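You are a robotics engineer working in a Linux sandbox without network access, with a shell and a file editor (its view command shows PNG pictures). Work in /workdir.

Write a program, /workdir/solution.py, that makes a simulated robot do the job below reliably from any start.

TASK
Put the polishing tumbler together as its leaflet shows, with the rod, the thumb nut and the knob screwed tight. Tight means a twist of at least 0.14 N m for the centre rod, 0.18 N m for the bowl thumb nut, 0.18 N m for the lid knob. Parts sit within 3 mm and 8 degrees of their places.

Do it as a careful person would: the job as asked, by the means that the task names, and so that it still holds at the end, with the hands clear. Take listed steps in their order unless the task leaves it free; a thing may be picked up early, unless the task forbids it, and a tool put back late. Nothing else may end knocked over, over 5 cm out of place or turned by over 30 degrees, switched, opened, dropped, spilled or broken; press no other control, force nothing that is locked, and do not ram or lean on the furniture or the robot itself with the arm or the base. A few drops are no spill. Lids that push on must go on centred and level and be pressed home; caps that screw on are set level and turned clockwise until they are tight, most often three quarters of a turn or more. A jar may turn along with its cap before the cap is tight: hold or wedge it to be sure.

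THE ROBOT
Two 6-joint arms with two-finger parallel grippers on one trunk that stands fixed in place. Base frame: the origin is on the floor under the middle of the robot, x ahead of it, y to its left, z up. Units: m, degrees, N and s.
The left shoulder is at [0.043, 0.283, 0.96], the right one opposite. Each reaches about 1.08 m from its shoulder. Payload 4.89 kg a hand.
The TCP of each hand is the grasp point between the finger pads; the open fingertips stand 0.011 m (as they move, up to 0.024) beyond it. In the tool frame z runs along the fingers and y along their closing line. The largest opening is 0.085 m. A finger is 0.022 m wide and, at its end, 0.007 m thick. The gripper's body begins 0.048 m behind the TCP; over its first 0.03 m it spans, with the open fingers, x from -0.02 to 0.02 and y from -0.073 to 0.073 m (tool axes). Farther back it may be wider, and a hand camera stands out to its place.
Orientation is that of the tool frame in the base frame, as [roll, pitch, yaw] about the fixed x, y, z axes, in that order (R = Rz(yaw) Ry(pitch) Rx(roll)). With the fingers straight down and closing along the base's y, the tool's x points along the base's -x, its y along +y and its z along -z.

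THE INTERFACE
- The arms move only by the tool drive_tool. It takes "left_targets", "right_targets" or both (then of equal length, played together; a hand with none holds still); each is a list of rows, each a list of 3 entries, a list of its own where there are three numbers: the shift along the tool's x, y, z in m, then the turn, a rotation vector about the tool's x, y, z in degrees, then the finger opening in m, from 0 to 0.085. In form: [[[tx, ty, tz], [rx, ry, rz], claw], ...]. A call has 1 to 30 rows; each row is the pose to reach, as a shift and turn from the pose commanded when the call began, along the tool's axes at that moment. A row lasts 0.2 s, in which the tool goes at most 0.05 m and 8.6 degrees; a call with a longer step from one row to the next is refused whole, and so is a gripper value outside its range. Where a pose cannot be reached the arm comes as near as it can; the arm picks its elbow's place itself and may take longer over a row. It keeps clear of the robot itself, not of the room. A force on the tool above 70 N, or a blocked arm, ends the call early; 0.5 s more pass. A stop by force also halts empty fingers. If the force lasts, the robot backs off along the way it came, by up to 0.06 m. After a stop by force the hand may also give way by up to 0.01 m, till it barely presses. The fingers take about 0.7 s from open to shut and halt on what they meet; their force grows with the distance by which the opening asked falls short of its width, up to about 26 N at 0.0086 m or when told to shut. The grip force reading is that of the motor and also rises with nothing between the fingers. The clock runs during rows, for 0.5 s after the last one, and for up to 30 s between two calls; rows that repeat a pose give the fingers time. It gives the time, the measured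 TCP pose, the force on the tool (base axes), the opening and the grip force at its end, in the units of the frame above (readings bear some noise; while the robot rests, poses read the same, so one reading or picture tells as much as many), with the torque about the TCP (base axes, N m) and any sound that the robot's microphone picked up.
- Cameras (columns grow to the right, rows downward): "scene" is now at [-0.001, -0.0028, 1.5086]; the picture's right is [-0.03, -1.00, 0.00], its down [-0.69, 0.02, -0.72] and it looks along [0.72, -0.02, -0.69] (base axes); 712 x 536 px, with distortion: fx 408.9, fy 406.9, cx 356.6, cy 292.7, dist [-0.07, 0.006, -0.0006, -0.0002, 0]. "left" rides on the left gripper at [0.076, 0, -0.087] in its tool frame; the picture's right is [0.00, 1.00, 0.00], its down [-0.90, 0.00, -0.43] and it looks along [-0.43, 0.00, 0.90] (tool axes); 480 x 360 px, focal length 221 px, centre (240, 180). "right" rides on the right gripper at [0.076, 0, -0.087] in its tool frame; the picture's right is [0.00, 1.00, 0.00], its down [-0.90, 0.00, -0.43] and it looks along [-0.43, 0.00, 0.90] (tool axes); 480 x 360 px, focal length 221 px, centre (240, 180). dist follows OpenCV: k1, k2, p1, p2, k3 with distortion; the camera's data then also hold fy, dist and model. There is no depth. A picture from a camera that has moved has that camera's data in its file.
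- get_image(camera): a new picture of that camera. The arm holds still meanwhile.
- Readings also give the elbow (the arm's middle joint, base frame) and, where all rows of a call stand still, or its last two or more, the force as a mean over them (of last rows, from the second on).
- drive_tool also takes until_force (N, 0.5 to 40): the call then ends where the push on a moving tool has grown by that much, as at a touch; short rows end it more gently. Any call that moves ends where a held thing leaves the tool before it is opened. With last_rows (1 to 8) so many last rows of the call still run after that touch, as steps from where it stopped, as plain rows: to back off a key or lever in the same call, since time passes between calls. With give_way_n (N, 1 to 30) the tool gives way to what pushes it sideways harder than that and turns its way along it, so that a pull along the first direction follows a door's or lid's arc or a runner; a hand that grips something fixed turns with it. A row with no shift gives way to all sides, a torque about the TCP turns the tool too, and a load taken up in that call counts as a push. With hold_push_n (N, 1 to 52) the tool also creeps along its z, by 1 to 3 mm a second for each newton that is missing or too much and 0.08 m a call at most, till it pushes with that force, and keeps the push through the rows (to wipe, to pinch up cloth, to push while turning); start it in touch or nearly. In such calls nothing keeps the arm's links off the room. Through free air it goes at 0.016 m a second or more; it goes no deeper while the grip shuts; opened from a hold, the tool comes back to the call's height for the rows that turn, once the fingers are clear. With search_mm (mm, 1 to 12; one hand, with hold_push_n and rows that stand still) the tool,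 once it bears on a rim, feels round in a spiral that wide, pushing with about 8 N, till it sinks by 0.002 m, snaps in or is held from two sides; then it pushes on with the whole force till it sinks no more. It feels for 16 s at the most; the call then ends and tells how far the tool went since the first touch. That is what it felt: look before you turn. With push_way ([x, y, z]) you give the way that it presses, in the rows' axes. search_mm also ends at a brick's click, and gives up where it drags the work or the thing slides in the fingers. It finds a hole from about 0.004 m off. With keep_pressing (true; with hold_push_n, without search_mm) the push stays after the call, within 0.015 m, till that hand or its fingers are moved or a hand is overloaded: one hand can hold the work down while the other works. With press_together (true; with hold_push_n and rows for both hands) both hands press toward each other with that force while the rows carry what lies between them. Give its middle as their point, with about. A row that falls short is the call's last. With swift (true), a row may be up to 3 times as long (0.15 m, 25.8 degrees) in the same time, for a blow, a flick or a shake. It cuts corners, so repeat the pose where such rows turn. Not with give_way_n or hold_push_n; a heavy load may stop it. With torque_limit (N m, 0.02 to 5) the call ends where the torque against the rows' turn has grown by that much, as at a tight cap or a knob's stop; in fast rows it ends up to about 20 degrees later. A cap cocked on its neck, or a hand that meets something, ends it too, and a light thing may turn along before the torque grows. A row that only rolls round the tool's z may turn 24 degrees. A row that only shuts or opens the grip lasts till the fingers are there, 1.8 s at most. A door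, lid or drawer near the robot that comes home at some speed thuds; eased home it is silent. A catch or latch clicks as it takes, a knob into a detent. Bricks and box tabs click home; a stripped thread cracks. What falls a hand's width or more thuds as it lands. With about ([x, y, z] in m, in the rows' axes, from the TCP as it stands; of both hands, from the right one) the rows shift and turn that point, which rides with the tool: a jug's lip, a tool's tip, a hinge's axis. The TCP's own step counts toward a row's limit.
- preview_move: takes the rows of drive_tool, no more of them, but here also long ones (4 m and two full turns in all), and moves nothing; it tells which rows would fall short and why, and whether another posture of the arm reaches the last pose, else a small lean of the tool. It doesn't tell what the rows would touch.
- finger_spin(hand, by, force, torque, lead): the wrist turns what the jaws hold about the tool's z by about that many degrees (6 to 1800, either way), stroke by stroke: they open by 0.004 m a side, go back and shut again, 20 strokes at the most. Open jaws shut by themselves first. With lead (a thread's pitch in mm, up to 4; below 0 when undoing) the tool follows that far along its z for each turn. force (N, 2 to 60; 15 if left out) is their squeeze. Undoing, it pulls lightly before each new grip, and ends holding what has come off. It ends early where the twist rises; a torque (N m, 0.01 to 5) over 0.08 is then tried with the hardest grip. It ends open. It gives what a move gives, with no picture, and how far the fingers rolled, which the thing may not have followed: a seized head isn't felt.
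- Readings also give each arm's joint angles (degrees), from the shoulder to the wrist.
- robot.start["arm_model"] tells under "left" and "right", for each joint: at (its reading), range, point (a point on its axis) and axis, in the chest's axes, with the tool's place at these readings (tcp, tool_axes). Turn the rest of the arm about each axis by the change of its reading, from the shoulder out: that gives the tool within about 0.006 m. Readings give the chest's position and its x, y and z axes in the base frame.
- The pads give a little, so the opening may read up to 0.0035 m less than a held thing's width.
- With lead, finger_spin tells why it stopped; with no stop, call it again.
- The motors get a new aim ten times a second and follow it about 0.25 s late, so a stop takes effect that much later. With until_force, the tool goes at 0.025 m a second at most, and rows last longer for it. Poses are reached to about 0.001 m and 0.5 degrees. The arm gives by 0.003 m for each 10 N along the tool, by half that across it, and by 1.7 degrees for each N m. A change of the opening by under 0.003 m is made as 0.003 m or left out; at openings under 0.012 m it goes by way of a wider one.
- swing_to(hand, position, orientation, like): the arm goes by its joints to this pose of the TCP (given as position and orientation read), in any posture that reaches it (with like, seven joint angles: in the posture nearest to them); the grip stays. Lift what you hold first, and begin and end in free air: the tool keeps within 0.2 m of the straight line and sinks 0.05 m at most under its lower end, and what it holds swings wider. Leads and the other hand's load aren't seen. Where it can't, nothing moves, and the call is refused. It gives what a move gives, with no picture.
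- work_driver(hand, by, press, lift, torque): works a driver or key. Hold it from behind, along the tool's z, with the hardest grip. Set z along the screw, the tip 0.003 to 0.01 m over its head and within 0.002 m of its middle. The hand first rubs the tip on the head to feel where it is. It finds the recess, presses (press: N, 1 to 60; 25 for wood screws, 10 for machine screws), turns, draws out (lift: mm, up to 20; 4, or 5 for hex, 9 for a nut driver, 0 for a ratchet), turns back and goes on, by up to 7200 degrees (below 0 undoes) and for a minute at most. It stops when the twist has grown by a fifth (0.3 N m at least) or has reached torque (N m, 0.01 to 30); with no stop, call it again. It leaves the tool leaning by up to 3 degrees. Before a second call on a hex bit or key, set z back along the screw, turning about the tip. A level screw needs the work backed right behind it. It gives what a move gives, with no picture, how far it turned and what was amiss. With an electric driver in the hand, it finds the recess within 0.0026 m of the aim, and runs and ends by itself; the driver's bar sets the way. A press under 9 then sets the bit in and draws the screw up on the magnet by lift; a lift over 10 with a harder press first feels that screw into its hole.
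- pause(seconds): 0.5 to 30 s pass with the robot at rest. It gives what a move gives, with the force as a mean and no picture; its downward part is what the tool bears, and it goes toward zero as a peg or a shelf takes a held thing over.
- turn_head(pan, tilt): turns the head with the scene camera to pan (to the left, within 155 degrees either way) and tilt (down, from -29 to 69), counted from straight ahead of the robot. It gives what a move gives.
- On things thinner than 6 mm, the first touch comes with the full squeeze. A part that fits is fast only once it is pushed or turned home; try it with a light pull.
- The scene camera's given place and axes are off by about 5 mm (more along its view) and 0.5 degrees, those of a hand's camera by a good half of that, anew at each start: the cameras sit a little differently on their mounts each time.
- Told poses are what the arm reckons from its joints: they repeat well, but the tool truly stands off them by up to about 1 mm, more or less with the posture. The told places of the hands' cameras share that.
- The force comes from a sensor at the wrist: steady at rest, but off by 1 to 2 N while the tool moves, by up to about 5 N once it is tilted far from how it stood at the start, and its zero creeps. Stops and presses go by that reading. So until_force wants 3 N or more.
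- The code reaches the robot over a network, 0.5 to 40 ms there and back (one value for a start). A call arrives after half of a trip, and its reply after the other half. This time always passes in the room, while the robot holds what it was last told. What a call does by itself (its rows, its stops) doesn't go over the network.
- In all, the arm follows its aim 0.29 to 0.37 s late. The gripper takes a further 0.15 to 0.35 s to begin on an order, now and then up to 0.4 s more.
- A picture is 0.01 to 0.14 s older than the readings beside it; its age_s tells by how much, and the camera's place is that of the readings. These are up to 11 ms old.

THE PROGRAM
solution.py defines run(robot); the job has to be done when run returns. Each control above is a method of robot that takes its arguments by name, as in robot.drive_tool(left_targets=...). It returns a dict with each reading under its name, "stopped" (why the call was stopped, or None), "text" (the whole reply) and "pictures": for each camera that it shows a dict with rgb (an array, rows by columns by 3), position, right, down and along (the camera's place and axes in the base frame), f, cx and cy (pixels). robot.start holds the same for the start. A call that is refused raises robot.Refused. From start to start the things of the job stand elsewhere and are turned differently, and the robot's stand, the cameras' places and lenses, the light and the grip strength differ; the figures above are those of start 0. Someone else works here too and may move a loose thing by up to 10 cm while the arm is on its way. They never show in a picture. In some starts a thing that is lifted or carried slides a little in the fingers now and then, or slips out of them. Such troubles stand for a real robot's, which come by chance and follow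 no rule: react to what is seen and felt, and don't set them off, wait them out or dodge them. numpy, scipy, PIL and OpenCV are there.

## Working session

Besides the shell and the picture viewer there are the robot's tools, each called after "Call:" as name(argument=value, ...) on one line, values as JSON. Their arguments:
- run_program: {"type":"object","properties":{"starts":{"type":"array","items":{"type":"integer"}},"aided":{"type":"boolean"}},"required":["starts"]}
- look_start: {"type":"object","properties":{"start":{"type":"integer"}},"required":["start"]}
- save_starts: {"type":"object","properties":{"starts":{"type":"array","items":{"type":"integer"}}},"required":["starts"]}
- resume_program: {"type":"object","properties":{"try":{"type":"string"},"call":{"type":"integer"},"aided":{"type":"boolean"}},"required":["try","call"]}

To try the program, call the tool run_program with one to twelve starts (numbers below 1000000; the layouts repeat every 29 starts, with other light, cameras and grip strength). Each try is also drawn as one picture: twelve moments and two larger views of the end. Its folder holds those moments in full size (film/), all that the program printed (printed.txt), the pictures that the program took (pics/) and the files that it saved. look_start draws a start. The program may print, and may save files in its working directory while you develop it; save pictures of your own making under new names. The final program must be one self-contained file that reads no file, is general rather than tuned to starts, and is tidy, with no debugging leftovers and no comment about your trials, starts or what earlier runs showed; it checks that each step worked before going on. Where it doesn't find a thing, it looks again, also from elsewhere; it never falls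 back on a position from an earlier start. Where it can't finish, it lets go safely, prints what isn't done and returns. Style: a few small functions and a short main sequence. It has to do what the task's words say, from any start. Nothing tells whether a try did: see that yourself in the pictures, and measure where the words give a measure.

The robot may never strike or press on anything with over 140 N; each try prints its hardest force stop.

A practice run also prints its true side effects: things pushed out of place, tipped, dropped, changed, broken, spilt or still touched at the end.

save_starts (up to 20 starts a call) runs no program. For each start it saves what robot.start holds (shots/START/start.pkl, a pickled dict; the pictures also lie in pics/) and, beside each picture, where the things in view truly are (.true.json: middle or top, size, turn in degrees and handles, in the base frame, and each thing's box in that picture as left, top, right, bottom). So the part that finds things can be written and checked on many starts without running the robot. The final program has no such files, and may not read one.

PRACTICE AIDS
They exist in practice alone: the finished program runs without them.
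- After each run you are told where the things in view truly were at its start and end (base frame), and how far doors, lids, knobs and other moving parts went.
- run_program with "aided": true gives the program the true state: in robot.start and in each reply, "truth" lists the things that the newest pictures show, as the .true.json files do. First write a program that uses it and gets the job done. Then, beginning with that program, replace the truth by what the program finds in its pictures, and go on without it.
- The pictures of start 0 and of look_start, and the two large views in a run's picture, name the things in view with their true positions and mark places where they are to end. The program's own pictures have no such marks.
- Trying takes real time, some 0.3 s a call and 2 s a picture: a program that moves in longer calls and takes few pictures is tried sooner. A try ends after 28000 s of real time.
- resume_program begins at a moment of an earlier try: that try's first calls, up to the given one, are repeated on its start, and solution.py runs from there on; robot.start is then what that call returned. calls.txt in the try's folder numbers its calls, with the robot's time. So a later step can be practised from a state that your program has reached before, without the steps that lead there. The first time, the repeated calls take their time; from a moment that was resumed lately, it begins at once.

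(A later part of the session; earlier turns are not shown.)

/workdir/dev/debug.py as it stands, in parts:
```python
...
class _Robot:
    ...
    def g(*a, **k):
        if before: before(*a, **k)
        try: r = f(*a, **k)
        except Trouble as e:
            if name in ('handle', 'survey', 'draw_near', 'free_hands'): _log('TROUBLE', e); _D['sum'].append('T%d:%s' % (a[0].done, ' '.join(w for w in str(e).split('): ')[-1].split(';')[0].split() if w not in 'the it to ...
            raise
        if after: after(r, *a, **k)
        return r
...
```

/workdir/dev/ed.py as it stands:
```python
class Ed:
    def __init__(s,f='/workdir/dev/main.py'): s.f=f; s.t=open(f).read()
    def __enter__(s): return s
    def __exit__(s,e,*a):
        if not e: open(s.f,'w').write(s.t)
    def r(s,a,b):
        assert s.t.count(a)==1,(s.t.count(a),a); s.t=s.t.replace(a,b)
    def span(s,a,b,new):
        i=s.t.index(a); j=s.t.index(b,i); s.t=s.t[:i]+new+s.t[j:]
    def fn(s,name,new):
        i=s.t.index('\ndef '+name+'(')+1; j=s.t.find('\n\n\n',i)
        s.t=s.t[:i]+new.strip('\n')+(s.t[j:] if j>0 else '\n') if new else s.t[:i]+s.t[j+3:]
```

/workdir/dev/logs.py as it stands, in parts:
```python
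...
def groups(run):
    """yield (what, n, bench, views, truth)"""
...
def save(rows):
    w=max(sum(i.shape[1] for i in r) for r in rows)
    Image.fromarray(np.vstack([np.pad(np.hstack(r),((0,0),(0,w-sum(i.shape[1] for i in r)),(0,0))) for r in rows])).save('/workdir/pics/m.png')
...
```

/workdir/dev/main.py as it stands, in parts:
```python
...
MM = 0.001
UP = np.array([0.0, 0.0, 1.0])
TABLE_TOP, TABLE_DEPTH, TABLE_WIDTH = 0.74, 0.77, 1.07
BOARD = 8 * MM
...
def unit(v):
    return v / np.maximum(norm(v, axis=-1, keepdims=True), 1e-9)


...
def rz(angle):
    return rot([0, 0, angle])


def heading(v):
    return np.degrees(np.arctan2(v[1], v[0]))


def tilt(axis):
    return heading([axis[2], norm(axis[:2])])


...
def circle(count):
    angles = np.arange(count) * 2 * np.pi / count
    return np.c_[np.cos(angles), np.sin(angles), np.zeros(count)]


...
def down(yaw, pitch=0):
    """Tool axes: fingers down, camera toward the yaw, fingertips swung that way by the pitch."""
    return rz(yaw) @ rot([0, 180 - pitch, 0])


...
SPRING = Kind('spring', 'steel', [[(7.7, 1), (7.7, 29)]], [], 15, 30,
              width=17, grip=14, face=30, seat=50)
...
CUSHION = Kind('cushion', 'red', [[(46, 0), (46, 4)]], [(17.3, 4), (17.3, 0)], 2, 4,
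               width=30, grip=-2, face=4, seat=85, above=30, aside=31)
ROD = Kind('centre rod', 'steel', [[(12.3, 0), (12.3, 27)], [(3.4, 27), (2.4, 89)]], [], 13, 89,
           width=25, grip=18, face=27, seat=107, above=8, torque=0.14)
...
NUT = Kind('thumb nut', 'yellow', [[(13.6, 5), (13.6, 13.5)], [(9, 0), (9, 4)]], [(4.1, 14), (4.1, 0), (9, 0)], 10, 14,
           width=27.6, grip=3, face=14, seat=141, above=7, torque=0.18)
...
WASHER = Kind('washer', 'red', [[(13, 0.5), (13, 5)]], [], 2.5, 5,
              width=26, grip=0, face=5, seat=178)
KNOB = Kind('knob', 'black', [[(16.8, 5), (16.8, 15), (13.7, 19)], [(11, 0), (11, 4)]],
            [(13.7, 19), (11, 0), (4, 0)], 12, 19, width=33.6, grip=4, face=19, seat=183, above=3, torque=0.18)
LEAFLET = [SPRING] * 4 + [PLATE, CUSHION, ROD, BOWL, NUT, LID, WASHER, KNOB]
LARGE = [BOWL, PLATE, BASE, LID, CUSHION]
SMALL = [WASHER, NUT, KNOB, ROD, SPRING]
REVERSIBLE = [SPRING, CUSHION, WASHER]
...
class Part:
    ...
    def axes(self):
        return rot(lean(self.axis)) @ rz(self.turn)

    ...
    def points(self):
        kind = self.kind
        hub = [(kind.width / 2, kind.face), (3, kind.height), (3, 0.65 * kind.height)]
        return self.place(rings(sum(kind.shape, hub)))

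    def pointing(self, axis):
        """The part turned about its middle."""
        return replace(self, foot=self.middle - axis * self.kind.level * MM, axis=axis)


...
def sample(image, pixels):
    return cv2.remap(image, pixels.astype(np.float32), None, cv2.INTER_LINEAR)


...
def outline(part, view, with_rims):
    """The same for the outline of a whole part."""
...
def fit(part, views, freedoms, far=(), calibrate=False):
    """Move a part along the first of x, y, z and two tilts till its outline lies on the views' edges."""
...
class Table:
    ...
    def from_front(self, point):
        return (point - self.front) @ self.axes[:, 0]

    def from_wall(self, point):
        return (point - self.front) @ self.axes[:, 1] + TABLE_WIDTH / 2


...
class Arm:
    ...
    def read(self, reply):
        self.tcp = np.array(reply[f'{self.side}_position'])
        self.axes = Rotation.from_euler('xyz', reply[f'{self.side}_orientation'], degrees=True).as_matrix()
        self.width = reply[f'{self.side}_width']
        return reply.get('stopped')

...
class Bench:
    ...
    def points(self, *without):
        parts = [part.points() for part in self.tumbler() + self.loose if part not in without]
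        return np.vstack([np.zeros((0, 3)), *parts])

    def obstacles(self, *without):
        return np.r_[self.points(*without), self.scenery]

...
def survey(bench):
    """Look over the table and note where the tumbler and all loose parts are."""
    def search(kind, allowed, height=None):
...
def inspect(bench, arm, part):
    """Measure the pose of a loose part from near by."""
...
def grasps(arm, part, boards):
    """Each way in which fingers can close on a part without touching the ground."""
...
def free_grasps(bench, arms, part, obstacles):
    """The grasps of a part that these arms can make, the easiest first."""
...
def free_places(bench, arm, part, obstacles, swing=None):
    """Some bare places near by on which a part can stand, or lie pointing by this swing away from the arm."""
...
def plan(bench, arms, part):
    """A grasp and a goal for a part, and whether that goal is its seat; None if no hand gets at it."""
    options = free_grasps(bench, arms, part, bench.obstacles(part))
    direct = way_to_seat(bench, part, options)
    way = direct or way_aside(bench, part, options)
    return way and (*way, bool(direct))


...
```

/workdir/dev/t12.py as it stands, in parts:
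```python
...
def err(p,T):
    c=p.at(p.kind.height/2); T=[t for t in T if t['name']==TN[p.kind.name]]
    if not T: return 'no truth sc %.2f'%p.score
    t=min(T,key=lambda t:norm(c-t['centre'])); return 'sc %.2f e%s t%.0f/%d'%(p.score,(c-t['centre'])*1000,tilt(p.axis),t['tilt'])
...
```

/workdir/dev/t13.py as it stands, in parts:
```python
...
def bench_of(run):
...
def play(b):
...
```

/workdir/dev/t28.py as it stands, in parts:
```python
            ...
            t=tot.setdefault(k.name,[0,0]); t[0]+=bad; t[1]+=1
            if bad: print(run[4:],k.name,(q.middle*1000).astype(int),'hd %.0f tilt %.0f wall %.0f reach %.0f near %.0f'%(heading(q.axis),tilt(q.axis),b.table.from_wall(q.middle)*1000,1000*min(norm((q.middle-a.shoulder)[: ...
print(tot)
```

View /workdir/pics/m.png

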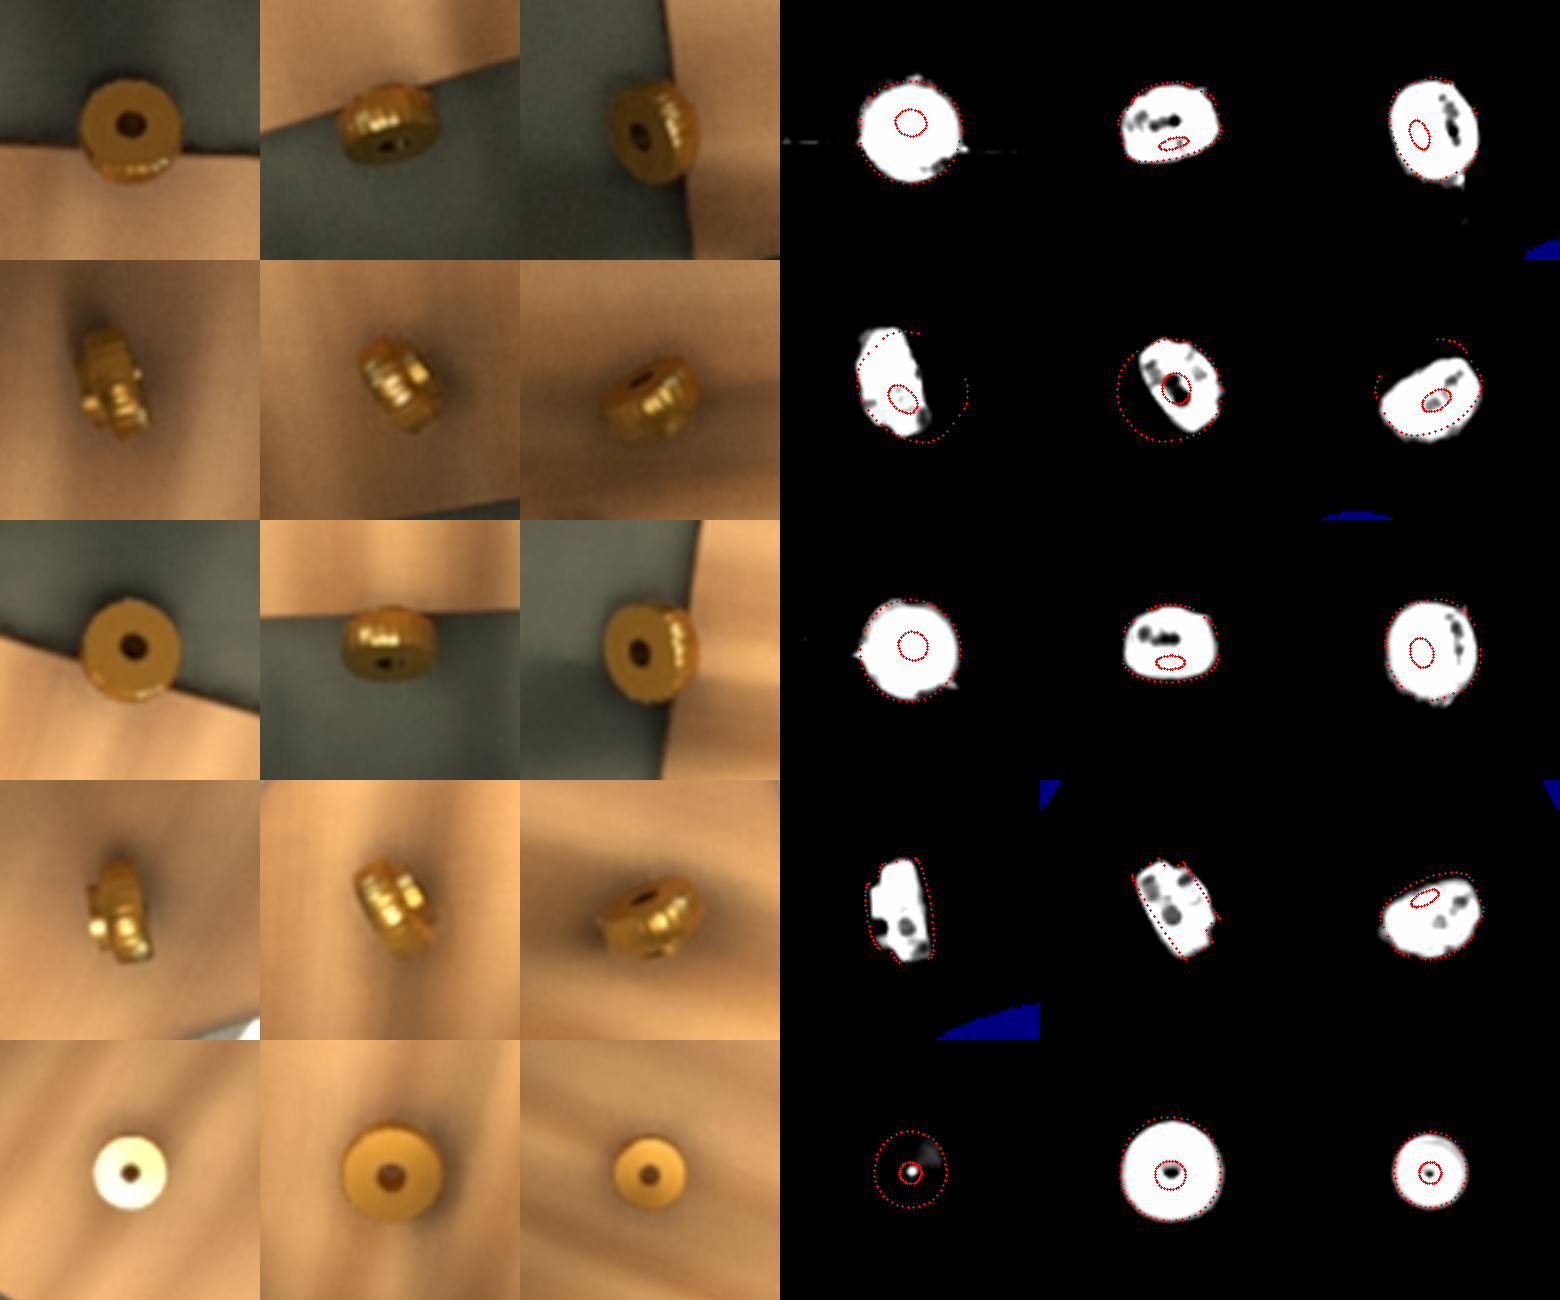

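```bash
cd /workdir/dev; cat > t32.py <<'E'
# replay planner at an inspect:  t32.py RUN call
from logs import *
run,n=sys.argv[1],int(sys.argv[2]); G=list(groups(run))
sv=[g for g in G if g[0]=='survey' and g[2]<n][-1]; b,V=sv[3](); main.survey_views=lambda bench: V; survey(b)
what,name,k,load,T=next(g for g in G if g[1] and g[2]>=n)
b,V=load(); part=b.loose[int(what.split()[1])]; main.close_views=lambda *a: V; arm=V[0].arm; b.turner=b.gauged_by=arm
inspect(b,arm,part); print(part.foot*1000,tilt(part.axis),heading(part.axis),'wall',b.table.from_wall(part.foot),'spots',len(b.spots))
obs=b.obstacles(part); print('nearest obstacle',cdist([part.middle],obs).min()*1000,'scenery',cdist([part.middle],b.scenery).min()*1000)
A=list(grasps(arm,part,b.boards)); O=free_grasps(b,[arm],part,obs); print(len(A),len(O))
rel=lambda g: np.degrees(np.arccos(-part.axis@g.axes[:,2]))
print('all rel',np.unique(np.round([rel(g) for g in A]),return_counts=True)); print('free rel',np.unique(np.round([rel(g) for g in O]),return_counts=True))
st=free_places(b,arm,part,obs); print('stands',len(st))
c=plan(b,[arm],part); print(c and (rel(c[0]),c[0].bite,c[1].foot,tilt(c[1].axis),c[2]))
im=np.zeros((500,600,3),np.uint8); px=lambda p:(int(300-p[1]*400),int(600-p[0]*400))
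for p in b.boards: cv2.circle(im,px(p),1,(150,100,50),-1)
for p in b.scenery: cv2.circle(im,px(p),1,(255,0,0),-1)
for p in b.points(): cv2.circle(im,px(p),0,(255,255,255),-1)
for p,r in b.spots: cv2.circle(im,px(p),0,(0,255,0),-1)
save([[im]])
E
export OMP_NUM_THREADS=1; python t32.py 028_start26 301; cp ../pics/m.png ../pics/m1.png; python t32.py 028_start22 303; python -c "
from PIL import Image; import numpy as np
Image.fromarray(np.hstack([np.array(Image.open('../pics/'+f)) for f in ('m1.png','m.png')])).save('../pics/m.png')"
```

```text
[ 865.2 -515.3  747. ] 48.89649703695918 -90.70260509173765 wall 0.17729328534126754 spots 1605
nearest obstacle 51.98373113551645 scenery 294.06293045928356
10 2
all rel (array([27., 36., 63.]), array([2, 6, 2]))
free rel (array([63.]), array([2]))
stands 8
(np.float64(62.999999999999986), np.float64(0.003933628786567042), array([ 0.9, -0.4,  0.8]), np.float64(90.0), False)
[ 863.4 -417.6  745.5] 37.58561472305395 -88.78733412016228 wall 0.17743958375913527 spots 1619
nearest obstacle 147.80535513680124 scenery 288.1747122423364
36 0
all rel (array([ 9., 18., 27., 36.]), array([ 2,  6, 10, 18]))
free rel (array([], dtype=float64), array([], dtype=int64))
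stands 8
None
```

View /workdir/pics/m.png

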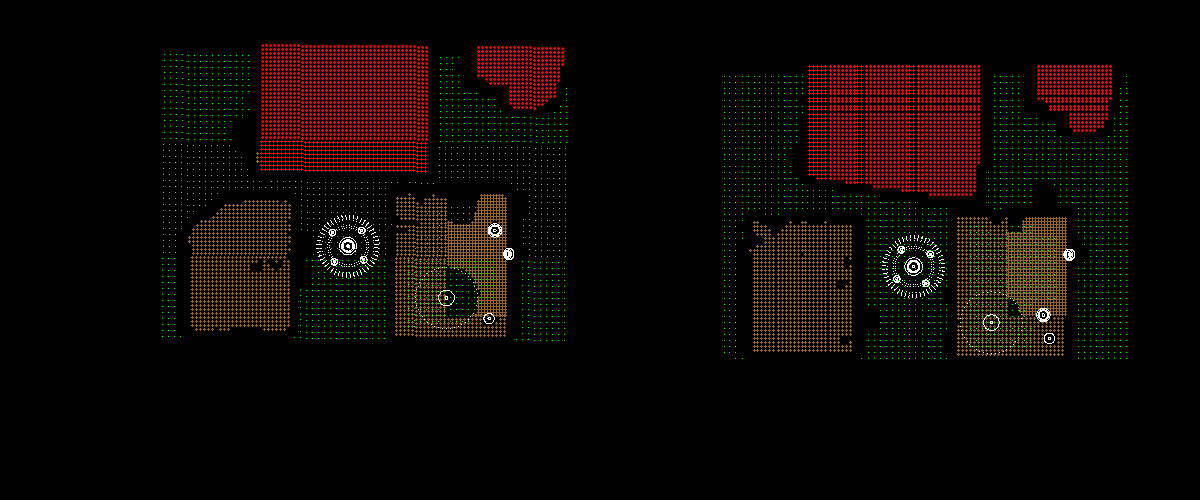

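```bash
cd /workdir/dev; cat > t33.py <<'E'
import re,glob,sys,collections,numpy as np
S=collections.defaultdict(list); N=collections.Counter(); W=collections.defaultdict(list)
for f in sorted(sum([glob.glob(f'/workdir/runs/{a}*/printed.txt') for a in sys.argv[1:]],[])):
    kind=None; searched=0; L=open(f).read().split('\n')
    for i,l in enumerate(L):
        m=re.search(r'inspect \w+ (.*?) at',l)
        if m: kind=m[1]; searched=0
        if 'search_mm' in l: searched+=1
        if 'gripped w' in l: W[kind].append(float(l.split('gripped w ')[1].split()[0]))
        if 'lowered' in l: low=l.split('lowered')[1].split()[-1]
        if 'inserted' in l:
            N[kind]+=1
            if searched: S[kind].append(f.split('/')[-2].replace('_start',':')+' low '+low+re.sub(r'\s+',' ',l.split('inserted')[1]))
for k in N: print(k,N[k],len(S[k]),S[k],'W',np.percentile(W[k],[0,5,50,95,100]).round(1))
E
python t33.py 014 02; cat t12.py
```

```text
spring 247 16 ['014:11 low 16.9] [ 2.4 -0.7 8.9]', '014:11 low 37.2] [-4.8 -0.8 30.9]', '014:4 low 6.5] [-1. -1.3 6.8]', '014:4 low 8.9] [-1.6 -0.6 -1.1]', '014:5 low 9.1] [-0.9 0.8 -0.9]', '014:6 low 11.9] [-0.5 0.1 -0.9]', '014:9 low ] [-1.4 1.3 0.5]', '014:9 low 8.1] [-3.2 -1.6 -1.5]', '020:29 low 8.9] [-1.3 -0.3 -0.9]', '020:40 low 13.1] [-2.5 -0.5 1.4]', '020:42 low 9.2] [-1. -2.5 -1.1]', '024:59 low ] [-1.3 -1. -1.2]', '024:69 low 9.6] [-0.8 -1.4 -0.1]', '026:65 low 12.5] [-2.6 -0.8 0.5]', '027:96 low 3.6] [-1. -1. -1.3]', '028:20 low ] [ 4.3 -0.5 -0.4]'] W [16.3 16.4 17.2 18.1 44.1]
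motor plate 54 5 ['014:13 low 5.6] [-1.2 -0.5 5.7]', '020:29 low 7.9] [-2.4 -0. -0. ]', '020:42 low 8.1] [ 1.1 -4. 0.1]', '024:63 low 2.9] [0.3 2.5 3. ]', '027:94 low 17.9] [-0.4 1. 0.3]'] W [31.5 31.6 32.  32.1 32.1]
cushion 52 0 [] W [25.5 28.1 29.2 31.5 31.7]
centre rod 48 0 [] W [ 5.5  5.6 24.8 25.  25.2]
bowl 46 11 ['014:10 low 3.9] [ 3.3 -0.4 -0.2]', '014:13 low ] [-0.9 1.2 0. ]', '014:5 low 4.3] [ 0.4 4.2 -0.1]', '014:7 low 3.8] [ 2.2 2. -0.3]', '024:60 low 4.2] [4.2 2.1 0.4]', '024:64 low 3.9] [ 0.7 4.1 -0.2]', '024:69 low 41.2] [0.3 0.2 4.4]', '028:17 low 4.2] [ 1.2 3.2 -0.2]', '028:19 low 4.1] [-0.1 -1.4 -2.6]', '028:20 low 4.2] [2.6 2.9 0.4]', '028:26 low 4.5] [-2.8 1.3 0.1]'] W [43.5 43.7 44.  44.1 44.1]
thumb nut 43 12 ['014:10 low 4.9] [-1.2 -0.1 -0.7]', '014:5 low 48.3] [0.2 0.9 4.9]', '014:7 low 4.8] [-0.7 -0. -0.2]', '020:41 low ] [ 2.5 -0.6 3.2]', '020:43 low 29.7] [-0.5 0.6 0. ]', '024:60 low 3.5] [-3. 0.7 0.5]', '024:64 low 5.1] [-1. -0.2 -0.2]', '026:65 low ] [6.2 3.6 0. ]', '027:89 low 3.9] [0.1 2.1 3.7]', '028:17 low 29.9] [ 3.2 3.8 -0.5]', '028:20 low ] [-2.3 -0.1 0.3]', '028:26 low 38.1] [ 3.7 -2.3 -2.3]'] W [27.2 27.5 27.7 29.1 44.1]
lid 40 5 ['014:5 low 35.8] [-0.9 1.2 -0.4]', '024:60 low 18.9] [-0.7 -0.5 0.1]', '024:64 low ] [2.6 1.3 3.9]', '026:65 low ] [ 1.2 -3.3 3.6]', '028:25 low 18.9] [ 1.6 -0.8 -0.4]'] W [39.1 39.3 40.  40.2 40.2]
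washer 34 9 ['014:13 low 19.5] [2.1 0.4 0.9]', '014:5 low 17.5] [ 1.6 -0.1 0.1]', '020:34 low 16.8] [-2.9 -5.1 1.1]', '020:43 low 17.5] [-0.4 2. -0.8]', '020:9 low 17.3] [ 0.3 -0.3 -0.6]', '024:60 low ] [-1. -0.7 0.9]', '024:64 low 17.8] [ 1.8 2.4 -0. ]', '028:19 low 17.3] [-3.7 -0.5 0.4]', '028:27 low 17.3] [ 1.5 -2. 0.3]'] W [23.  24.3 24.9 26.  39.1]
knob 33 8 ['014:1 low 11.3] [-4.8 0.2 3.2]', '014:13 low ] [ 1.2 -1.5 -0.4]', '020:43 low 10.1] [ 0.5 1.1 -0.4]', '024:60 low 10.5] [-2. -1.2 0.2]', '024:64 low 10.5] [-0.7 -0.4 0.1]', '028:18 low 9.6] [-1. 4.1 0.1]', '028:19 low 10.6] [-1.2 0. 0.1]', '028:20 low 10.2] [-0.2 -0.5 0. ]'] W [33.1 33.2 33.8 34.  34.1]
from logs import *
import time
rows=[]
def err(p,T):
    c=p.at(p.kind.height/2); T=[t for t in T if t['name']==TN[p.kind.name]]
    if not T: return 'no truth sc %.2f'%p.score
    t=min(T,key=lambda t:norm(c-t['centre'])); return 'sc %.2f e%s t%.0f/%d'%(p.score,(c-t['centre'])*1000,tilt(p.axis),t['tilt'])
if __name__=='__main__':
  for run in sys.argv[2:]:
    for what,name,n,load,T in groups(run):
        if name and any(w in name for w in sys.argv[1].split(',')):
            b,V=load(); part=b.loose[int(what.split()[1])]; t0=time.time()
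            for view, other in product(V, b.tumbler() + b.loose):
                if other is not part and norm((other.foot - part.foot)[:2]) > 0.01: view.hide(other)
            offsets = np.dstack([*np.mgrid[-60:61, -60:61] * CELL, np.zeros((121, 121))])
            grid = np.r_[part.middle[:2], TABLE_TOP] + offsets
            p = find(part.kind, V, grid, norm(offsets, axis=2) < 0.03, part.middle[2] - TABLE_TOP)
            q=any_way_up(p,V)
            print(run,n,name,err(p,T),'|',err(q,T) if q is not p else '','| settled',err(settle(q),T)[8:],'%.0fs'%(time.time()-t0),flush=True)
```

```bash
cd /workdir/dev; cp main.py main_028.py; python - <<'E'
from ed import Ed
with Ed() as e:
    e.fn('any_way_up','''
def merit(part, views):
    """The score of a pose, plus how well the part's colour fills its outline and ends there."""
    steps = []
    for view in views:
        _, pixels, normals = outline(part, view, False)
        lines = pixels + np.multiply.outer((-3, 3), normals)
        inside, outside = sample(view.maps[part.kind.colour], lines)
        steps += list((inside - outside)[sample(view.clear, lines).all(axis=0)])
    return part.score + sum(steps) / max(2 * len(steps), 1)


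def any_way_up(part, views):
    """The part as it was found, unless it fits clearly better leaning, on its side or upside down."""
    axes = np.r_[[UP, -UP], *(unit(circle(8) + rise * UP) for rise in (1.6, 0.5, -0.5, -1.6))]
    far = (40, 30, 20) if part.kind in LARGE else (16,)
    poses = sorted((fit(part.pointing(axis), views, 5, far) for axis in axes), key=lambda pose: merit(pose, views))
    other = max((fit(pose, views, 5) for pose in poses[-5:]), key=lambda pose: merit(pose, views))
    gain = merit(other, views) - merit(part, views)
    return other if gain > (0.25 if part.kind is SPRING else 0.08) and other.axis @ part.axis < 0.995 else part
''')
    e.r("""    kind, lying_rod = part.kind, part.kind is ROD and not part.upright
    height = min(kind.grip + 7, kind.face) if part.upright or kind in LARGE else kind.level
""","""    kind, toppled = part.kind, part.kind in SMALL and not part.upright
    height = kind.level if toppled else min(kind.grip + 7, kind.face)
    upward = UP if kind is ROD or part.axis[2] < 0.5 else part.axis
""")
    e.r("""        if lying_rod or kind in (CUSHION, WASHER):      # with the fingers' lower corners
            yield axes, height, kind.width, (8 if axes[2, 0] > -0.1 else -8, aside)
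        if lying_rod:                                   # by the shaft
""","""        if kind in (CUSHION, WASHER) or (kind.torque and toppled):      # with the fingers' lower corners
            yield axes, height, kind.width, (8 if upward @ axes[:, 0] > -0.1 else -8, aside)
        if kind is ROD and toppled:                                     # by the shaft
""")
    e.r("    if kind is SPRING and abs(part.axis[2]) < 0.3:      # by the ends","    if kind is SPRING and abs(part.axis[2]) < 0.3:                      # by the ends")
    e.r("(1 if kind is ROD else 70)","(1 if kind.torque else 70)")
E
cat > t34.py <<'E'
# any_way_up: old against new, on logged inspects.  t34.py kinds runs...
from logs import *
from t12 import err
import re
m0=main.merit; seen=[]
def spy(p,V):
    r=m0(p,V); seen.append((p,r)); return r
main.merit=spy
for run in sys.argv[2:]:
    log=open(f'/workdir/runs/{run}/printed.txt').read()
    for what,name,n,load,T in groups(run):
        if name and any(w in name for w in sys.argv[1].split(',')):
            b,V=load(); part=b.loose[int(what.split()[1])]; main.close_views=lambda *a: V; ok=''
            if len(V)<3: continue
            try: inspect(b,V[0].arm,part)
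            except Trouble: ok='REJ'
            (o,mo),(p,mp)=seen[-2:]
            old=re.search(r'#%d\] inspect.*?tilt (\d+).*?sc ([\d.]+)'%n,log)
            print(run[1:3]+':'+run[9:],n,name.split()[-1],'first t%.0f %.2f+%.2f | other t%.0f %.2f+%.2f gain %.2f |'%(tilt(p.axis),p.score,mp-p.score,tilt(o.axis),o.score,mo-o.score,mo-mp),ok or 't%.0f '%tilt(part.axis)+err(part,T),'| old',old and old.groups(),flush=True)
E
export OMP_NUM_THREADS=1; cd ../runs; A=$(ls -d 028* 020*); B=$(ls -d 024* 027*); cd ../dev; (timeout 1500 python t34.py nut,knob,washer $A > o1.txt 2>&1 &  timeout 1500 python t34.py nut,knob,washer,cushion,lid,bowl,plate $B > o2.txt 2>&1 &) ; sleep 560; wc -l o1.txt o2.txt
```

```text
  141 o1.txt
  146 o2.txt
  287 total
```

```bash
cd /workdir/dev; sleep 500; wc -l o1.txt o2.txt; pgrep -f t34 | wc -l; grep -v "| t0 .*old ('0'" o1.txt | grep -v "REJ | old None" | cut -c1-150 | awk '{k=$1 $3 $(NF-1); if (c[k]++<1) print}'; echo; grep "| t0 " o1.txt | awk '{g[$3]=g[$3]" "$12} END{for(k in g) print k,g[k]}'
```

```text
  141 o1.txt
  146 o2.txt
  287 total
0
20:29 672 washer first t0 0.56+0.49 | other t60 0.95+0.99 gain 0.90 | t60 sc 0.95 e[0.5 0.3 0.3] t60/61 | old ('60', '0.95')
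20:29 792 washer first t0 0.48+0.48 | other t61 0.96+0.99 gain 0.99 | t61 sc 0.96 e[-0.2 -0.3  0.3] t61/61 | old ('61', '0.96')
20:29 952 washer first t0 0.51+0.55 | other t118 0.97+0.99 gain 0.90 | t62 sc 0.97 e[ 0.8 -0.   0.4] t62/63 | old ('62', '0.96')
20:34 566 knob first t0 0.56+0.83 | other t29 0.81+0.95 gain 0.37 | t29 sc 0.81 e[1.2 0.4 0.6] t29/26 | old ('29', '0.80')
28:16 402 knob first t0 0.57+0.85 | other t33 0.78+0.91 gain 0.26 | t33 no truth sc 0.78 | old ('33', '0.76')
28:21 391 knob first t0 0.53+0.82 | other t35 0.74+0.91 gain 0.30 | t35 no truth sc 0.74 | old ('35', '0.75')
28:22 303 nut first t0 0.52+0.84 | other t39 0.88+0.97 gain 0.49 | t39 no truth sc 0.88 | old ('38', '0.87')
28:22 347 nut first t0 0.53+0.78 | other t40 0.90+0.96 gain 0.55 | t40 no truth sc 0.90 | old ('39', '0.90')
28:22 427 nut first t0 0.52+0.39 | other t89 0.81+0.88 gain 0.78 | t89 no truth sc 0.81 | old ('83', '0.71')
28:23 412 knob first t0 0.56+0.80 | other t31 0.80+0.92 gain 0.36 | t31 no truth sc 0.80 | old ('31', '0.80')
28:26 301 nut first t0 0.57+0.79 | other t46 0.90+0.96 gain 0.49 | t46 no truth sc 0.90 | old ('49', '0.87')
28:26 320 nut first t0 0.52+0.55 | other t87 0.73+0.91 gain 0.57 | t87 no truth sc 0.73 | old ('37', '0.62')
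28:26 376 nut first t0 0.25+0.22 | other t74 0.46+0.38 gain 0.36 | REJ | old ('120', '0.50')
28:26 503 nut first t0 0.26+0.24 | other t65 0.50+0.36 gain 0.36 | t65 no truth sc 0.50 | old None
28:26 533 nut first t0 0.30+0.24 | other t68 0.51+0.34 gain 0.31 | t68 no truth sc 0.51 | old ('67', '0.50')
28:26 600 nut first t0 0.28+0.21 | other t57 0.54+0.38 gain 0.43 | t57 no truth sc 0.54 | old ('58', '0.52')
28:26 673 nut first t0 0.27+0.25 | other t63 0.56+0.37 gain 0.42 | t63 no truth sc 0.56 | old ('118', '0.59')

washer  0.02 0.00 0.01 0.00 0.00 -0.01 0.00 0.02 0.00 0.00 0.00 0.00 0.01 0.00 0.00 0.00 0.02 -0.00 0.00 -0.00 0.01 0.01 0.02 0.00 0.01 0.02 0.01 0.00 -0.00 0.00 -0.00 0.00 0.00 0.00 0.00 0.00 -0.01 0.03 0.00 0.02 0.00 0.01 0.00 0.00 0.02 0.00 0.01 0.02 0.01 0.00 0.01 0.00
nut  -0.01 0.00 0.00 -0.02 0.00 -0.00 -0.00 0.00 -0.00 0.03 -0.00 -0.01 -0.00 -0.00 -0.00 0.00 -0.01 -0.00 -0.00 -0.00 0.03 0.00 0.00 -0.01 0.06 -0.00
knob  0.01 -0.01 0.00 -0.01 -0.03 -0.00 0.01 -0.02 -0.00 0.01 0.01 0.00 -0.00 0.01 0.01 0.00 0.00 0.01 0.01 0.02
```

```bash
cd /workdir/dev; export OMP_NUM_THREADS=1; grep -v "| t0 .*old ('0'" o2.txt | cut -c1-150 | awk '{k=$1 $3 $(NF-1); if (c[k]++<1) print}'; echo; grep "| t0 " o2.txt | awk '{if($12>g[$3])g[$3]=$12; split($6,a,"+"); m=a[1]+a[2]; if(!($3 in l)||m<l[$3]) l[$3]=m} END{for(k in l) print k,"max gain",g[k],"min merit",l[k]}'; cd ../runs; A=$(ls -d 027* 020_start3[39] 020_start4[12]); B=$(ls -d 024*); cd ../dev; (timeout 1700 python t34.py rod,spring $A > o3.txt 2>&1 &  (timeout 1000 python t34.py rod,spring $B > o4.txt 2>&1; cd ../runs; C=$(ls -d 020*); cd ../dev; timeout 1000 python t34.py cushion,lid,bowl,plate $C > o5.txt 2>&1 ) &) ; sleep 550
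```

```text
24:63 513 knob first t0 0.56+0.87 | other t28 0.75+0.92 gain 0.24 | t28 sc 0.75 e[ 1.3 -0.5  0.6] t28/26 | old ('29', '0.74')
24:63 558 knob first t0 0.74+0.79 | other t179 0.82+0.74 gain 0.03 | t0 no truth sc 0.74 | old ('178', '0.81')
24:63 578 knob first t0 0.45+0.41 | other t91 0.91+0.68 gain 0.72 | t91 sc 0.91 e[ 1.3 -0.8 -0. ] t91/90 | old ('89', '0.89')
24:65 389 knob first t0 0.53+0.83 | other t38 0.79+0.96 gain 0.38 | t38 sc 0.79 e[0.6 0.1 0.3] t38/34 | old ('36', '0.77')
27:87 218 plate first t0 0.29+0.32 | other t29 0.91+0.83 gain 1.12 | t29 sc 0.91 e[-7.8 -1.3  1.6] t29/151 | old ('29', '0.91')
27:87 224 plate first t0 0.37+0.27 | other t29 0.87+0.79 gain 1.01 | t29 sc 0.87 e[-7.7 -1.   1.6] t29/151 | old ('151', '0.87')
27:87 267 plate first t0 0.43+0.35 | other t29 0.86+0.77 gain 0.86 | t29 sc 0.86 e[-7.7 -1.1  1.6] t29/151 | old ('30', '0.86')
27:89 525 washer first t0 0.00+-0.00 | other t32 0.00+0.00 gain 0.00 | REJ | old None
27:90 295 cushion first t0 0.52+0.84 | other t18 0.89+1.00 gain 0.53 | t18 sc 0.89 e[-0.2  0.2  1.1] t18/162 | old ('18', '0.89')
27:90 504 nut first t0 0.57+0.88 | other t35 0.87+0.96 gain 0.38 | t35 sc 0.87 e[ 0.8 -0.2 -0.1] t35/34 | old ('34', '0.88')
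27:92 536 lid first t0 0.25+0.17 | other t170 0.29+0.19 gain 0.06 | REJ | old None
27:94 259 plate first t0 0.27+0.22 | other t48 0.88+0.85 gain 1.24 | t48 sc 0.88 e[-0.2  0.2  1. ] t48/48 | old ('48', '0.88')
27:94 339 cushion first t0 0.18+0.00 | other t35 0.24+0.00 gain 0.06 | REJ | old None
27:95 395 cushion first t0 0.29+0.15 | other t29 0.96+1.00 gain 1.51 | t29 sc 0.96 e[-0.3  1.   0.4] t29/29 | old ('68', '0.59')
27:95 401 cushion first t0 0.32+0.25 | other t150 0.94+1.00 gain 1.37 | t30 sc 0.94 e[-0.4  0.8 -0. ] t30/29 | old ('63', '0.69')
27:95 431 cushion first t0 0.32+0.15 | other t29 0.91+1.00 gain 1.44 | t29 sc 0.91 e[-0.2  0.8 -0.1] t29/29 | old None
27:96 275 cushion first t0 0.23+0.13 | other t0 0.94+0.98 gain 1.56 | REJ | old ('7', '0.60')
27:96 311 cushion first t0 0.21+0.33 | other t1 0.97+1.00 gain 1.43 | REJ | old None
27:96 341 cushion first t0 0.19+0.23 | other t1 0.95+1.00 gain 1.53 | REJ | old ('0', '0.90')
27:97 340 bowl first t0 0.23+0.31 | other t87 0.82+0.95 gain 1.24 | t87 sc 0.82 e[-0.6  0.4  0.2] t87/86 | old None
27:97 371 bowl first t0 0.24+0.40 | other t87 0.73+0.95 gain 1.04 | t87 sc 0.73 e[-0.5  0.4  0.1] t87/86 | old ('87', '0.73')
27:97 408 bowl first t0 0.27+0.34 | other t87 0.71+0.92 gain 1.02 | t87 sc 0.71 e[-0.6  0.2  0.1] t87/86 | old ('86', '0.63')
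27:97 443 bowl first t0 0.70+0.83 | other t9 0.92+0.98 gain 0.37 | t9 sc 0.92 e[ 0.2 -0.7 -0.8] t9/9 | old ('9', '0.94')

washer max gain 0.02 min merit 1.89
nut max gain 0.01 min merit 1.5
lid max gain 0.02 min merit 1.49
plate max gain 0.03 min merit 1.82
knob max gain 0.03 min merit 1.52
bowl max gain  min merit 1.63
cushion max gain  min merit 1.93
```

```bash
cd /workdir/dev; sleep 240; pgrep -f t34 | wc -l; cat > t35.py <<'E'
import re,sys,collections,numpy as np
G=collections.defaultdict(list)
for f in sys.argv[1:]:
    for l in open(f):
        m=re.match(r'(\S+) (\d+) (\w+) first t(\d+) ([\d.]+)\+(\S+) \| other t(\d+) ([\d.]+)\+(\S+) gain (\S+) \| (.*) \| old',l)
        if not m: print('?',l[:100]); continue
        k=m[3]; s0,c0,s1,c1=map(float,(m[5],m[6],m[8],m[9])); t=re.search(r'e\[(.*)\] t(\d+)/(\d+)',m[11])
        if t:
            e=np.linalg.norm(np.array(t[1].split(),float)); tt=int(t[3]); tt=min(tt,180-tt) if k in('spring','cushion','washer') else tt
            good=abs(int(m[4])-tt)<8 or abs(180-int(m[4])-tt)<8
            if good and e<3 and abs(int(t[2])-tt)<10: G[k,round(tt/90)].append((s0,c0,s1-s0,s1+c1-s0-c0)); continue
        print(l.strip()[:150])
for k,v in G.items(): print(k,len(v),'min',np.min(v,0).round(2)[:2],'med',np.median(v,0).round(2)[:2],'max gains',np.max(v,0).round(2)[2:])
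E
python t35.py o3.txt o4.txt | awk '{k=$1 $3 $(NF-1); if (c[k]++<1) print}'
```

```text
0
20:39 204 spring first t90 0.13+0.27 | other t119 0.26+0.30 gain 0.15 | REJ | old None
20:42 334 rod first t89 0.24+0.34 | other t79 0.27+0.47 gain 0.17 | REJ | old None
27:93 315 rod first t89 0.26+0.39 | other t100 0.27+0.36 gain -0.02 | REJ | old None
27:93 392 rod first t94 0.36+0.41 | other t104 0.35+0.38 gain -0.04 | t90 sc 0.36 e[ 236.2  143.7 -112.5] t90/0 | old ('90', '0.36')
27:98 288 spring first t0 0.20+0.21 | other t6 0.44+0.51 gain 0.53 | t6 sc 0.44 e[139.3 189.4   6.7] t6/90 | old None
27:99 352 spring first t86 0.20+0.39 | other t69 0.30+0.43 gain 0.14 | REJ | old None
24:58 312 rod first t88 0.20+0.34 | other t95 0.22+0.31 gain -0.00 | REJ | old None
24:61 185 spring first t92 0.21+0.24 | other t115 0.22+0.30 gain 0.08 | REJ | old None
24:61 434 spring first t91 0.16+0.27 | other t5 0.42+0.48 gain 0.47 | t0 sc 0.42 e[206.7  50.1 -51. ] t0/0 | old ('0', '0.43')
('spring', 0) 95 min [0.46 0.72] med [0.62 0.83] max gains [0.19 0.21]
('rod', 1) 41 min [0.4 0.5] med [0.56 0.77] max gains [0.07 0.07]
('rod', 0) 33 min [0.57 0.84] med [0.74 0.94] max gains [0.04 0.04]
('spring', 1) 51 min [0.44 0.63] med [0.62 0.89] max gains [0.16 0.21]
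```

```bash
cd /workdir/dev; python t35.py o5.txt | awk '{k=$1 $3 $(NF-1); if (c[k]++<1) print}'; python - <<'E'
from ed import Ed
with Ed() as e:
    e.r("""    gain = merit(other, views) - merit(part, views)
    return other if gain > (0.25 if part.kind is SPRING else 0.08) and other.axis @ part.axis < 0.995 else part
""","""    return other if other.score > part.score + (0.2 if part.kind is SPRING else 0.045) else part
""")
    e.r("sum(steps) / max(2 * len(steps), 1)","sum(steps) / max(4 * len(steps), 1)")
with Ed('t34.py') as e:
    e.span("m0=main.merit","for run in","""a0=main.any_way_up; seen=[]
m0=main.merit
def spy(p,V):
    r=m0(p,V); seen.append((p,r)); return r
main.merit=spy
def awu(p,V):
    r=a0(p,V); seen.append(max(seen[-5:],key=lambda x:x[1])); spy(p,V); return r
main.any_way_up=awu
""")
E
export OMP_NUM_THREADS=1; (timeout 500 python t34.py knob,nut 024_start63 028_start22 024_start64 024_start71 028_start20 020_start34 020_start9 020_start43 020_start37> o1.txt &  python t32.py 028_start26 301; python t32.py 028_start22 303; python t32.py 028_start26 320;  python t32.py 028_start16 402;  python t32.py 028_start23 412; wait); awk '{split($6,a,"+"); split($10,b,"+"); printf "%s %s %s %s %.2f; ",$1,$3,$9,$14,b[1]-a[1]}' o1.txt
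```

```text
20:29 254 plate first t0 0.21+0.40 | other t132 0.94+0.89 gain 1.23 | t132 sc 0.94 e[-7.6 -7.6 11.2] t132/48 | old ('132', '0.93')
20:29 268 plate first t0 0.31+0.18 | other t48 0.97+0.97 gain 1.45 | t48 sc 0.97 e[0.5 0.2 1. ] t48/48 | old ('48', '0.97')
20:31 284 cushion first t0 0.60+0.85 | other t14 0.94+1.00 gain 0.49 | t14 sc 0.94 e[0.4 0.3 0.3] t14/14 | old ('14', '0.94')
20:40 259 cushion first t0 0.64+0.87 | other t12 0.92+0.97 gain 0.38 | t12 sc 0.92 e[ 0.5  0.1 -0.3] t12/13 | old ('12', '0.92')
20:42 195 plate first t0 0.30+0.37 | other t49 0.95+0.97 gain 1.25 | t49 sc 0.95 e[-0.4  1.4  0.9] t49/48 | old ('48', '0.95')
20:42 269 cushion first t0 0.64+0.92 | other t10 0.96+1.00 gain 0.40 | t10 sc 0.96 e[-0.7  0.8  0.2] t10/10 | old ('10', '0.96')
('plate', 0) 14 min [0.95 0.86] med [0.98 0.91] max gains [0.01 0.01]
('cushion', 0) 12 min [0.9 1. ] med [0.96 1.  ] max gains [0.01 0.01]
('bowl', 0) 13 min [0.72 0.88] med [0.9  0.94] max gains [0.07 0.05]
('lid', 0) 16 min [0.87 0.34] med [0.9  0.83] max gains [0.01 0.04]
[ 865.1 -515.7  746.5] 45.85926172488112 -89.90151754499801 wall 0.17691779018459747 spots 1605
nearest obstacle 51.98930404081189 scenery 294.0629787609964
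97 28
all rel (array([ 0.,  9., 18., 27., 36., 45., 54., 63., 72., 81., 90., 99., nan]), array([ 1,  8,  8, 12, 16, 14, 10,  8,  6,  6,  2,  2,  4]))
free rel (array([54., 63., 72., 81.]), array([10,  8,  6,  4]))
stands 8
(np.float64(53.999999999999964), np.float64(0.009351141009169894), array([ 0.8, -0.2,  0.7]), np.float64(0.0), False)
[ 863.4 -417.4  745.7] 38.97753905375699 -88.89470560446875 wall 0.17761009801054267 spots 1619
nearest obstacle 147.8163247804656 scenery 288.18996448492555
122 43
all rel (array([ 0.,  9., 18., 27., 36., 45., 54., 63., 72., 81., 90.]), array([ 6, 16, 12, 16, 28, 14, 10, 10,  6,  2,  2]))
free rel (array([45., 54., 63., 72., 81., 90.]), array([14, 10, 10,  6,  2,  1]))
stands 8
(np.float64(45.00000000000001), np.float64(0.009727922061357858), array([ 0.8, -0.4,  0.7]), np.float64(0.0), False)
[ 870.  -457.   761.3] 87.2520079920803 -153.80156559200054 wall 0.23556764216401083 spots 1605
nearest obstacle 51.303618303158515 scenery 258.01733754293326
404 225
all rel (array([ 36.,  45.,  54.,  63.,  72.,  81.,  90.,  99., 108., 117., 126., 135.]), array([32, 22, 22, 36, 40, 38, 38, 40, 36, 36, 32, 32]))
free rel (array([ 36.,  45.,  54.,  63.,  72.,  81.,  90.,  99., 108., 117.]), array([ 3, 12, 14, 24, 30, 31, 33, 38, 28, 12]))
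stands 8
(np.float64(45.000000000000014), np.float64(0.009727922061357856), array([ 0.8, -0.2,  0.7]), np.float64(0.0), False)
[ 812.3 -471.3  746. ] 33.06398956130833 -105.71674762217506 wall 0.1737218171234023 spots 1478
nearest obstacle 323.07001193686193 scenery 323.07001193686193
362 167
all rel (array([ 0.,  9., 18., 27., 36., 45., 54., 63., 72., 81.]), array([22, 46, 56, 52, 50, 44, 24, 28, 22, 18]))
free rel (array([36., 45., 54., 63., 72., 81.]), array([34, 44, 24, 28, 22, 15]))
stands 8
(np.float64(36.00000000000001), np.float64(0.007559694972563983), array([ 0.8, -0.3,  0.7]), np.float64(0.0), False)
[ 777.1 -470.8  745.6] 30.78867932901305 -81.86164900834466 wall 0.15415865425469089 spots 1588
nearest obstacle 279.3800091135725 scenery 279.3800091135725
412 157
all rel (array([ 0.,  9., 18., 27., 36., 45., 54., 63., 72., 81.]), array([30, 62, 66, 52, 48, 44, 24, 34, 28, 24]))
free rel (array([36., 45., 54., 63., 72., 81.]), array([14, 44, 24, 34, 28, 13]))
stands 8
(np.float64(36.00000000000002), np.float64(0.007559694972563977), array([ 0.8, -0.4,  0.7]), np.float64(0.0), False)
24:63 nut t13 t0 0.01; 24:63 knob t28 t28 0.19; 24:63 knob t5 t0 0.01; 24:63 knob t179 t179 0.08; 24:63 knob t91 t91 0.46; 24:63 knob t3 t0 -0.01; 28:22 nut t39 t39 0.36; 28:22 nut t39 t39 0.33; 28:22 nut t40 t40 0.32; 28:22 nut t40 t40 0.37; 28:22 nut t66 REJ 0.17; 28:22 nut t39 t39 0.29; 28:22 nut t89 t89 0.29; 28:22 nut t6 t0 0.03; 28:22 knob t3 t0 0.01; 24:64 nut t1 t0 0.01; 24:64 knob t2 t0 0.02; 24:64 knob t1 t0 0.01; 24:71 nut t1 t0 0.00; 24:71 knob t2 t0 0.00; 24:71 knob t2 t0 0.02; 28:20 nut t1 t0 0.00; 28:20 knob t2 t0 0.01; 28:20 knob t2 t0 0.00; 20:34 nut t2 t0 0.00; 20:34 nut t2 t0 0.00; 20:34 knob t29 t29 0.25; 20:34 knob t148 REJ -0.05; 20:34 knob t63 REJ 0.01; 20:9 nut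 t2 t0 0.00; 20:9 knob t2 t0 0.00; 20:9 knob t2 t0 0.01; 20:43 nut t2 t0 -0.01; 20:43 nut t3 t0 -0.01; 20:43 knob t3 t0 -0.02; 20:43 knob t1 t0 -0.01; 20:37 nut t2 t0 0.00; 20:37 nut t1 t0 0.00; 20:37 knob t2 t0 0.00; 20:37 knob t2 t0 -0.02; /workdir/dev/t32.py:10: RuntimeWarning: invalid value encountered in arccos
  rel=lambda g: np.degrees(np.arccos(-part.axis@g.axes[:,2]))
```

```bash
cd /workdir/dev; cat mc1.txt; python - <<'E'
from ed import Ed
with Ed() as e:
    e.r("    if tilt(part.axis) < 5:\n","    if tilt(part.axis) < (5 if part.kind in LARGE else 15):\n")
E
cat > t36.py <<'E'
# Monte-Carlo: nut, knob, washer or spring leaning on / lying beside a board edge, on its side, or upside down.  t36.py kinds n runs...
from t13 import *
rng=np.random.default_rng(2); tot={}
for run in sys.argv[3:]:
    b0=bench_of(run); L0=b0.loose; B=b0.boards
    for i,k in list(enumerate(LEAFLET))[3:]:
        if not any(w in k.name for w in sys.argv[1].split(',')): continue
        side=(b0.table.from_wall(B)<b0.table.from_wall(b0.base.foot))!=(k is SPRING)
        box=cv2.boxPoints(cv2.minAreaRect(B[side,:2].astype(np.float32))); c=box.mean(0)
        for trial in range(int(sys.argv[2])):
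            b=b0; b.done=i; b.vain=[]; b.failed=[]; mode=['lean','lean','beside','side','flip'][trial%5]
            b.loose=[replace(p) for p in L0 if p.kind in LEAFLET[max(i,4):]]+[replace(rng.choice([p for p in L0 if p.kind is SPRING]))]*(i==3)
            p=[p for p in b.loose if p.kind is k][0]; obs=b.obstacles(p)
            for _ in range(500):
                j=rng.integers(4); a,e=box[j],box[(j+1)%4]; pt=np.r_[a+(e-a)*rng.random(),0]; n=np.r_[unit((a+e)/2-c),0]; pt=pt+0.003*n
                if norm((pt-p.foot)[:2])>0.13: continue
                q=Part(k,pt,UP)
                if mode=='lean':
                    t={NUT:rng.uniform(34,48),KNOB:rng.uniform(26,38),WASHER:rng.uniform(20,62),SPRING:rng.uniform(62,75)}[k]; s=-1 if k is SPRING else 1
                    q=q.pointing(s*n*np.sin(np.radians(t))+UP*np.cos(np.radians(t))); q.foot=q.foot+pt+n*rng.uniform(0.004,0.009)-q.middle; on=0
                elif mode=='beside':
                    if k is SPRING: q=q.pointing(rz(rng.uniform(0,360))[:,0])
                    q.foot=q.foot+n*(rng.uniform(0,0.005)-((q.points()-pt)@n).min()); on=0
                else:
                    q=q.pointing(-UP if mode=='flip' and k not in REVERSIBLE else rz(rng.uniform(0,360))[:,0]); on=rng.random()<0.5; q.foot=q.foot+n*rng.uniform(0.02,0.08)*(1-2*on)
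                q.foot=q.foot+(TABLE_TOP+on*BOARD-q.bottom)*UP
                inside=any(norm((q.middle-o.foot)[:2])<o.kind.shape[0][-1][0]*MM for o in b.loose+[b.base] if o is not p)
                if cdist(q.points()[:,:2],obs[:,:2]).min()>0.003 and not inside and b.table.from_front(q.points()).min()>0: break
            p.foot,p.axis=q.foot,q.axis; o=play(b); bad='NONE' in o or o.count('[')>=5
            t=tot.setdefault(k.name[-4:]+' '+mode,[0,0]); t[0]+=bad; t[1]+=1
            if bad: print(run[4:],k.name,mode,(q.middle*1000).astype(int),'hd %.0f tilt %.0f wall %.0f reach %.0f near %.0f'%(heading(q.axis),tilt(q.axis),b.table.from_wall(q.middle)*1000,1000*min(norm((q.middle-a.shoulder)[:2]) for a in b.arms),1000*cdist(q.points(),obs).min()),o[-60:],flush=True)
print(tot)
E
export OMP_NUM_THREADS=1; (timeout 2500 python t36.py nut,knob,washer,spring 5 024_start58 024_start59 024_start60 028_start26 028_start16 > mc1.txt 2>&1 & timeout 2500 python t36.py nut,knob,washer,spring 5 020_start33 028_start18 028_start22 028_start23 028_start25  > mc2.txt 2>&1 &); sleep 575; cat mc1.txt mc2.txt
```

```text
start58 centre rod [1109 -385  752] hd 77 tilt 90 wall 189 reach 1050 near 3  NONE 3s
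start61 centre rod [1137 -400  752] hd -60 tilt 90 wall 185 reach 1078 near 46  NONE 2s
start63 washer [ 654 -346  742] hd 0 tilt 0 wall 244 reach 599 near 110  NONE 0s
{'spring': [0, 48], 'centre rod': [2, 48], 'washer': [1, 48]}
Traceback (most recent call last):
  File "/workdir/dev/t36.py", line 29, in <module>
    p.foot,p.axis=q.foot,q.axis; o=play(b); bad='NONE' in o or o.count('[')>=5
                  ^
NameError: name 'q' is not defined
```

```bash
cd /workdir/dev; python - <<'E'
from ed import Ed
with Ed('t36.py') as e:
    e.r("            p.foot,p.axis=q.foot,q.axis; o=play","            else: continue\n            p.foot,p.axis=q.foot,q.axis; o=play")
    e.r("        box=cv2","        side&=norm(B-np.median(B[side],axis=0),axis=1)<0.24\n        box=cv2")
E
export OMP_NUM_THREADS=1; (timeout 2500 python t36.py nut,knob,washer,spring 5 024_start58 024_start59 024_start60 028_start26 028_start16 > mc1.txt 2>&1 &); sleep 575; cat mc1.txt mc2.txt
```

```text
(no output)
```

```bash
cd /workdir/dev; sleep 300; cat mc1.txt
```

```text
(no output)
```

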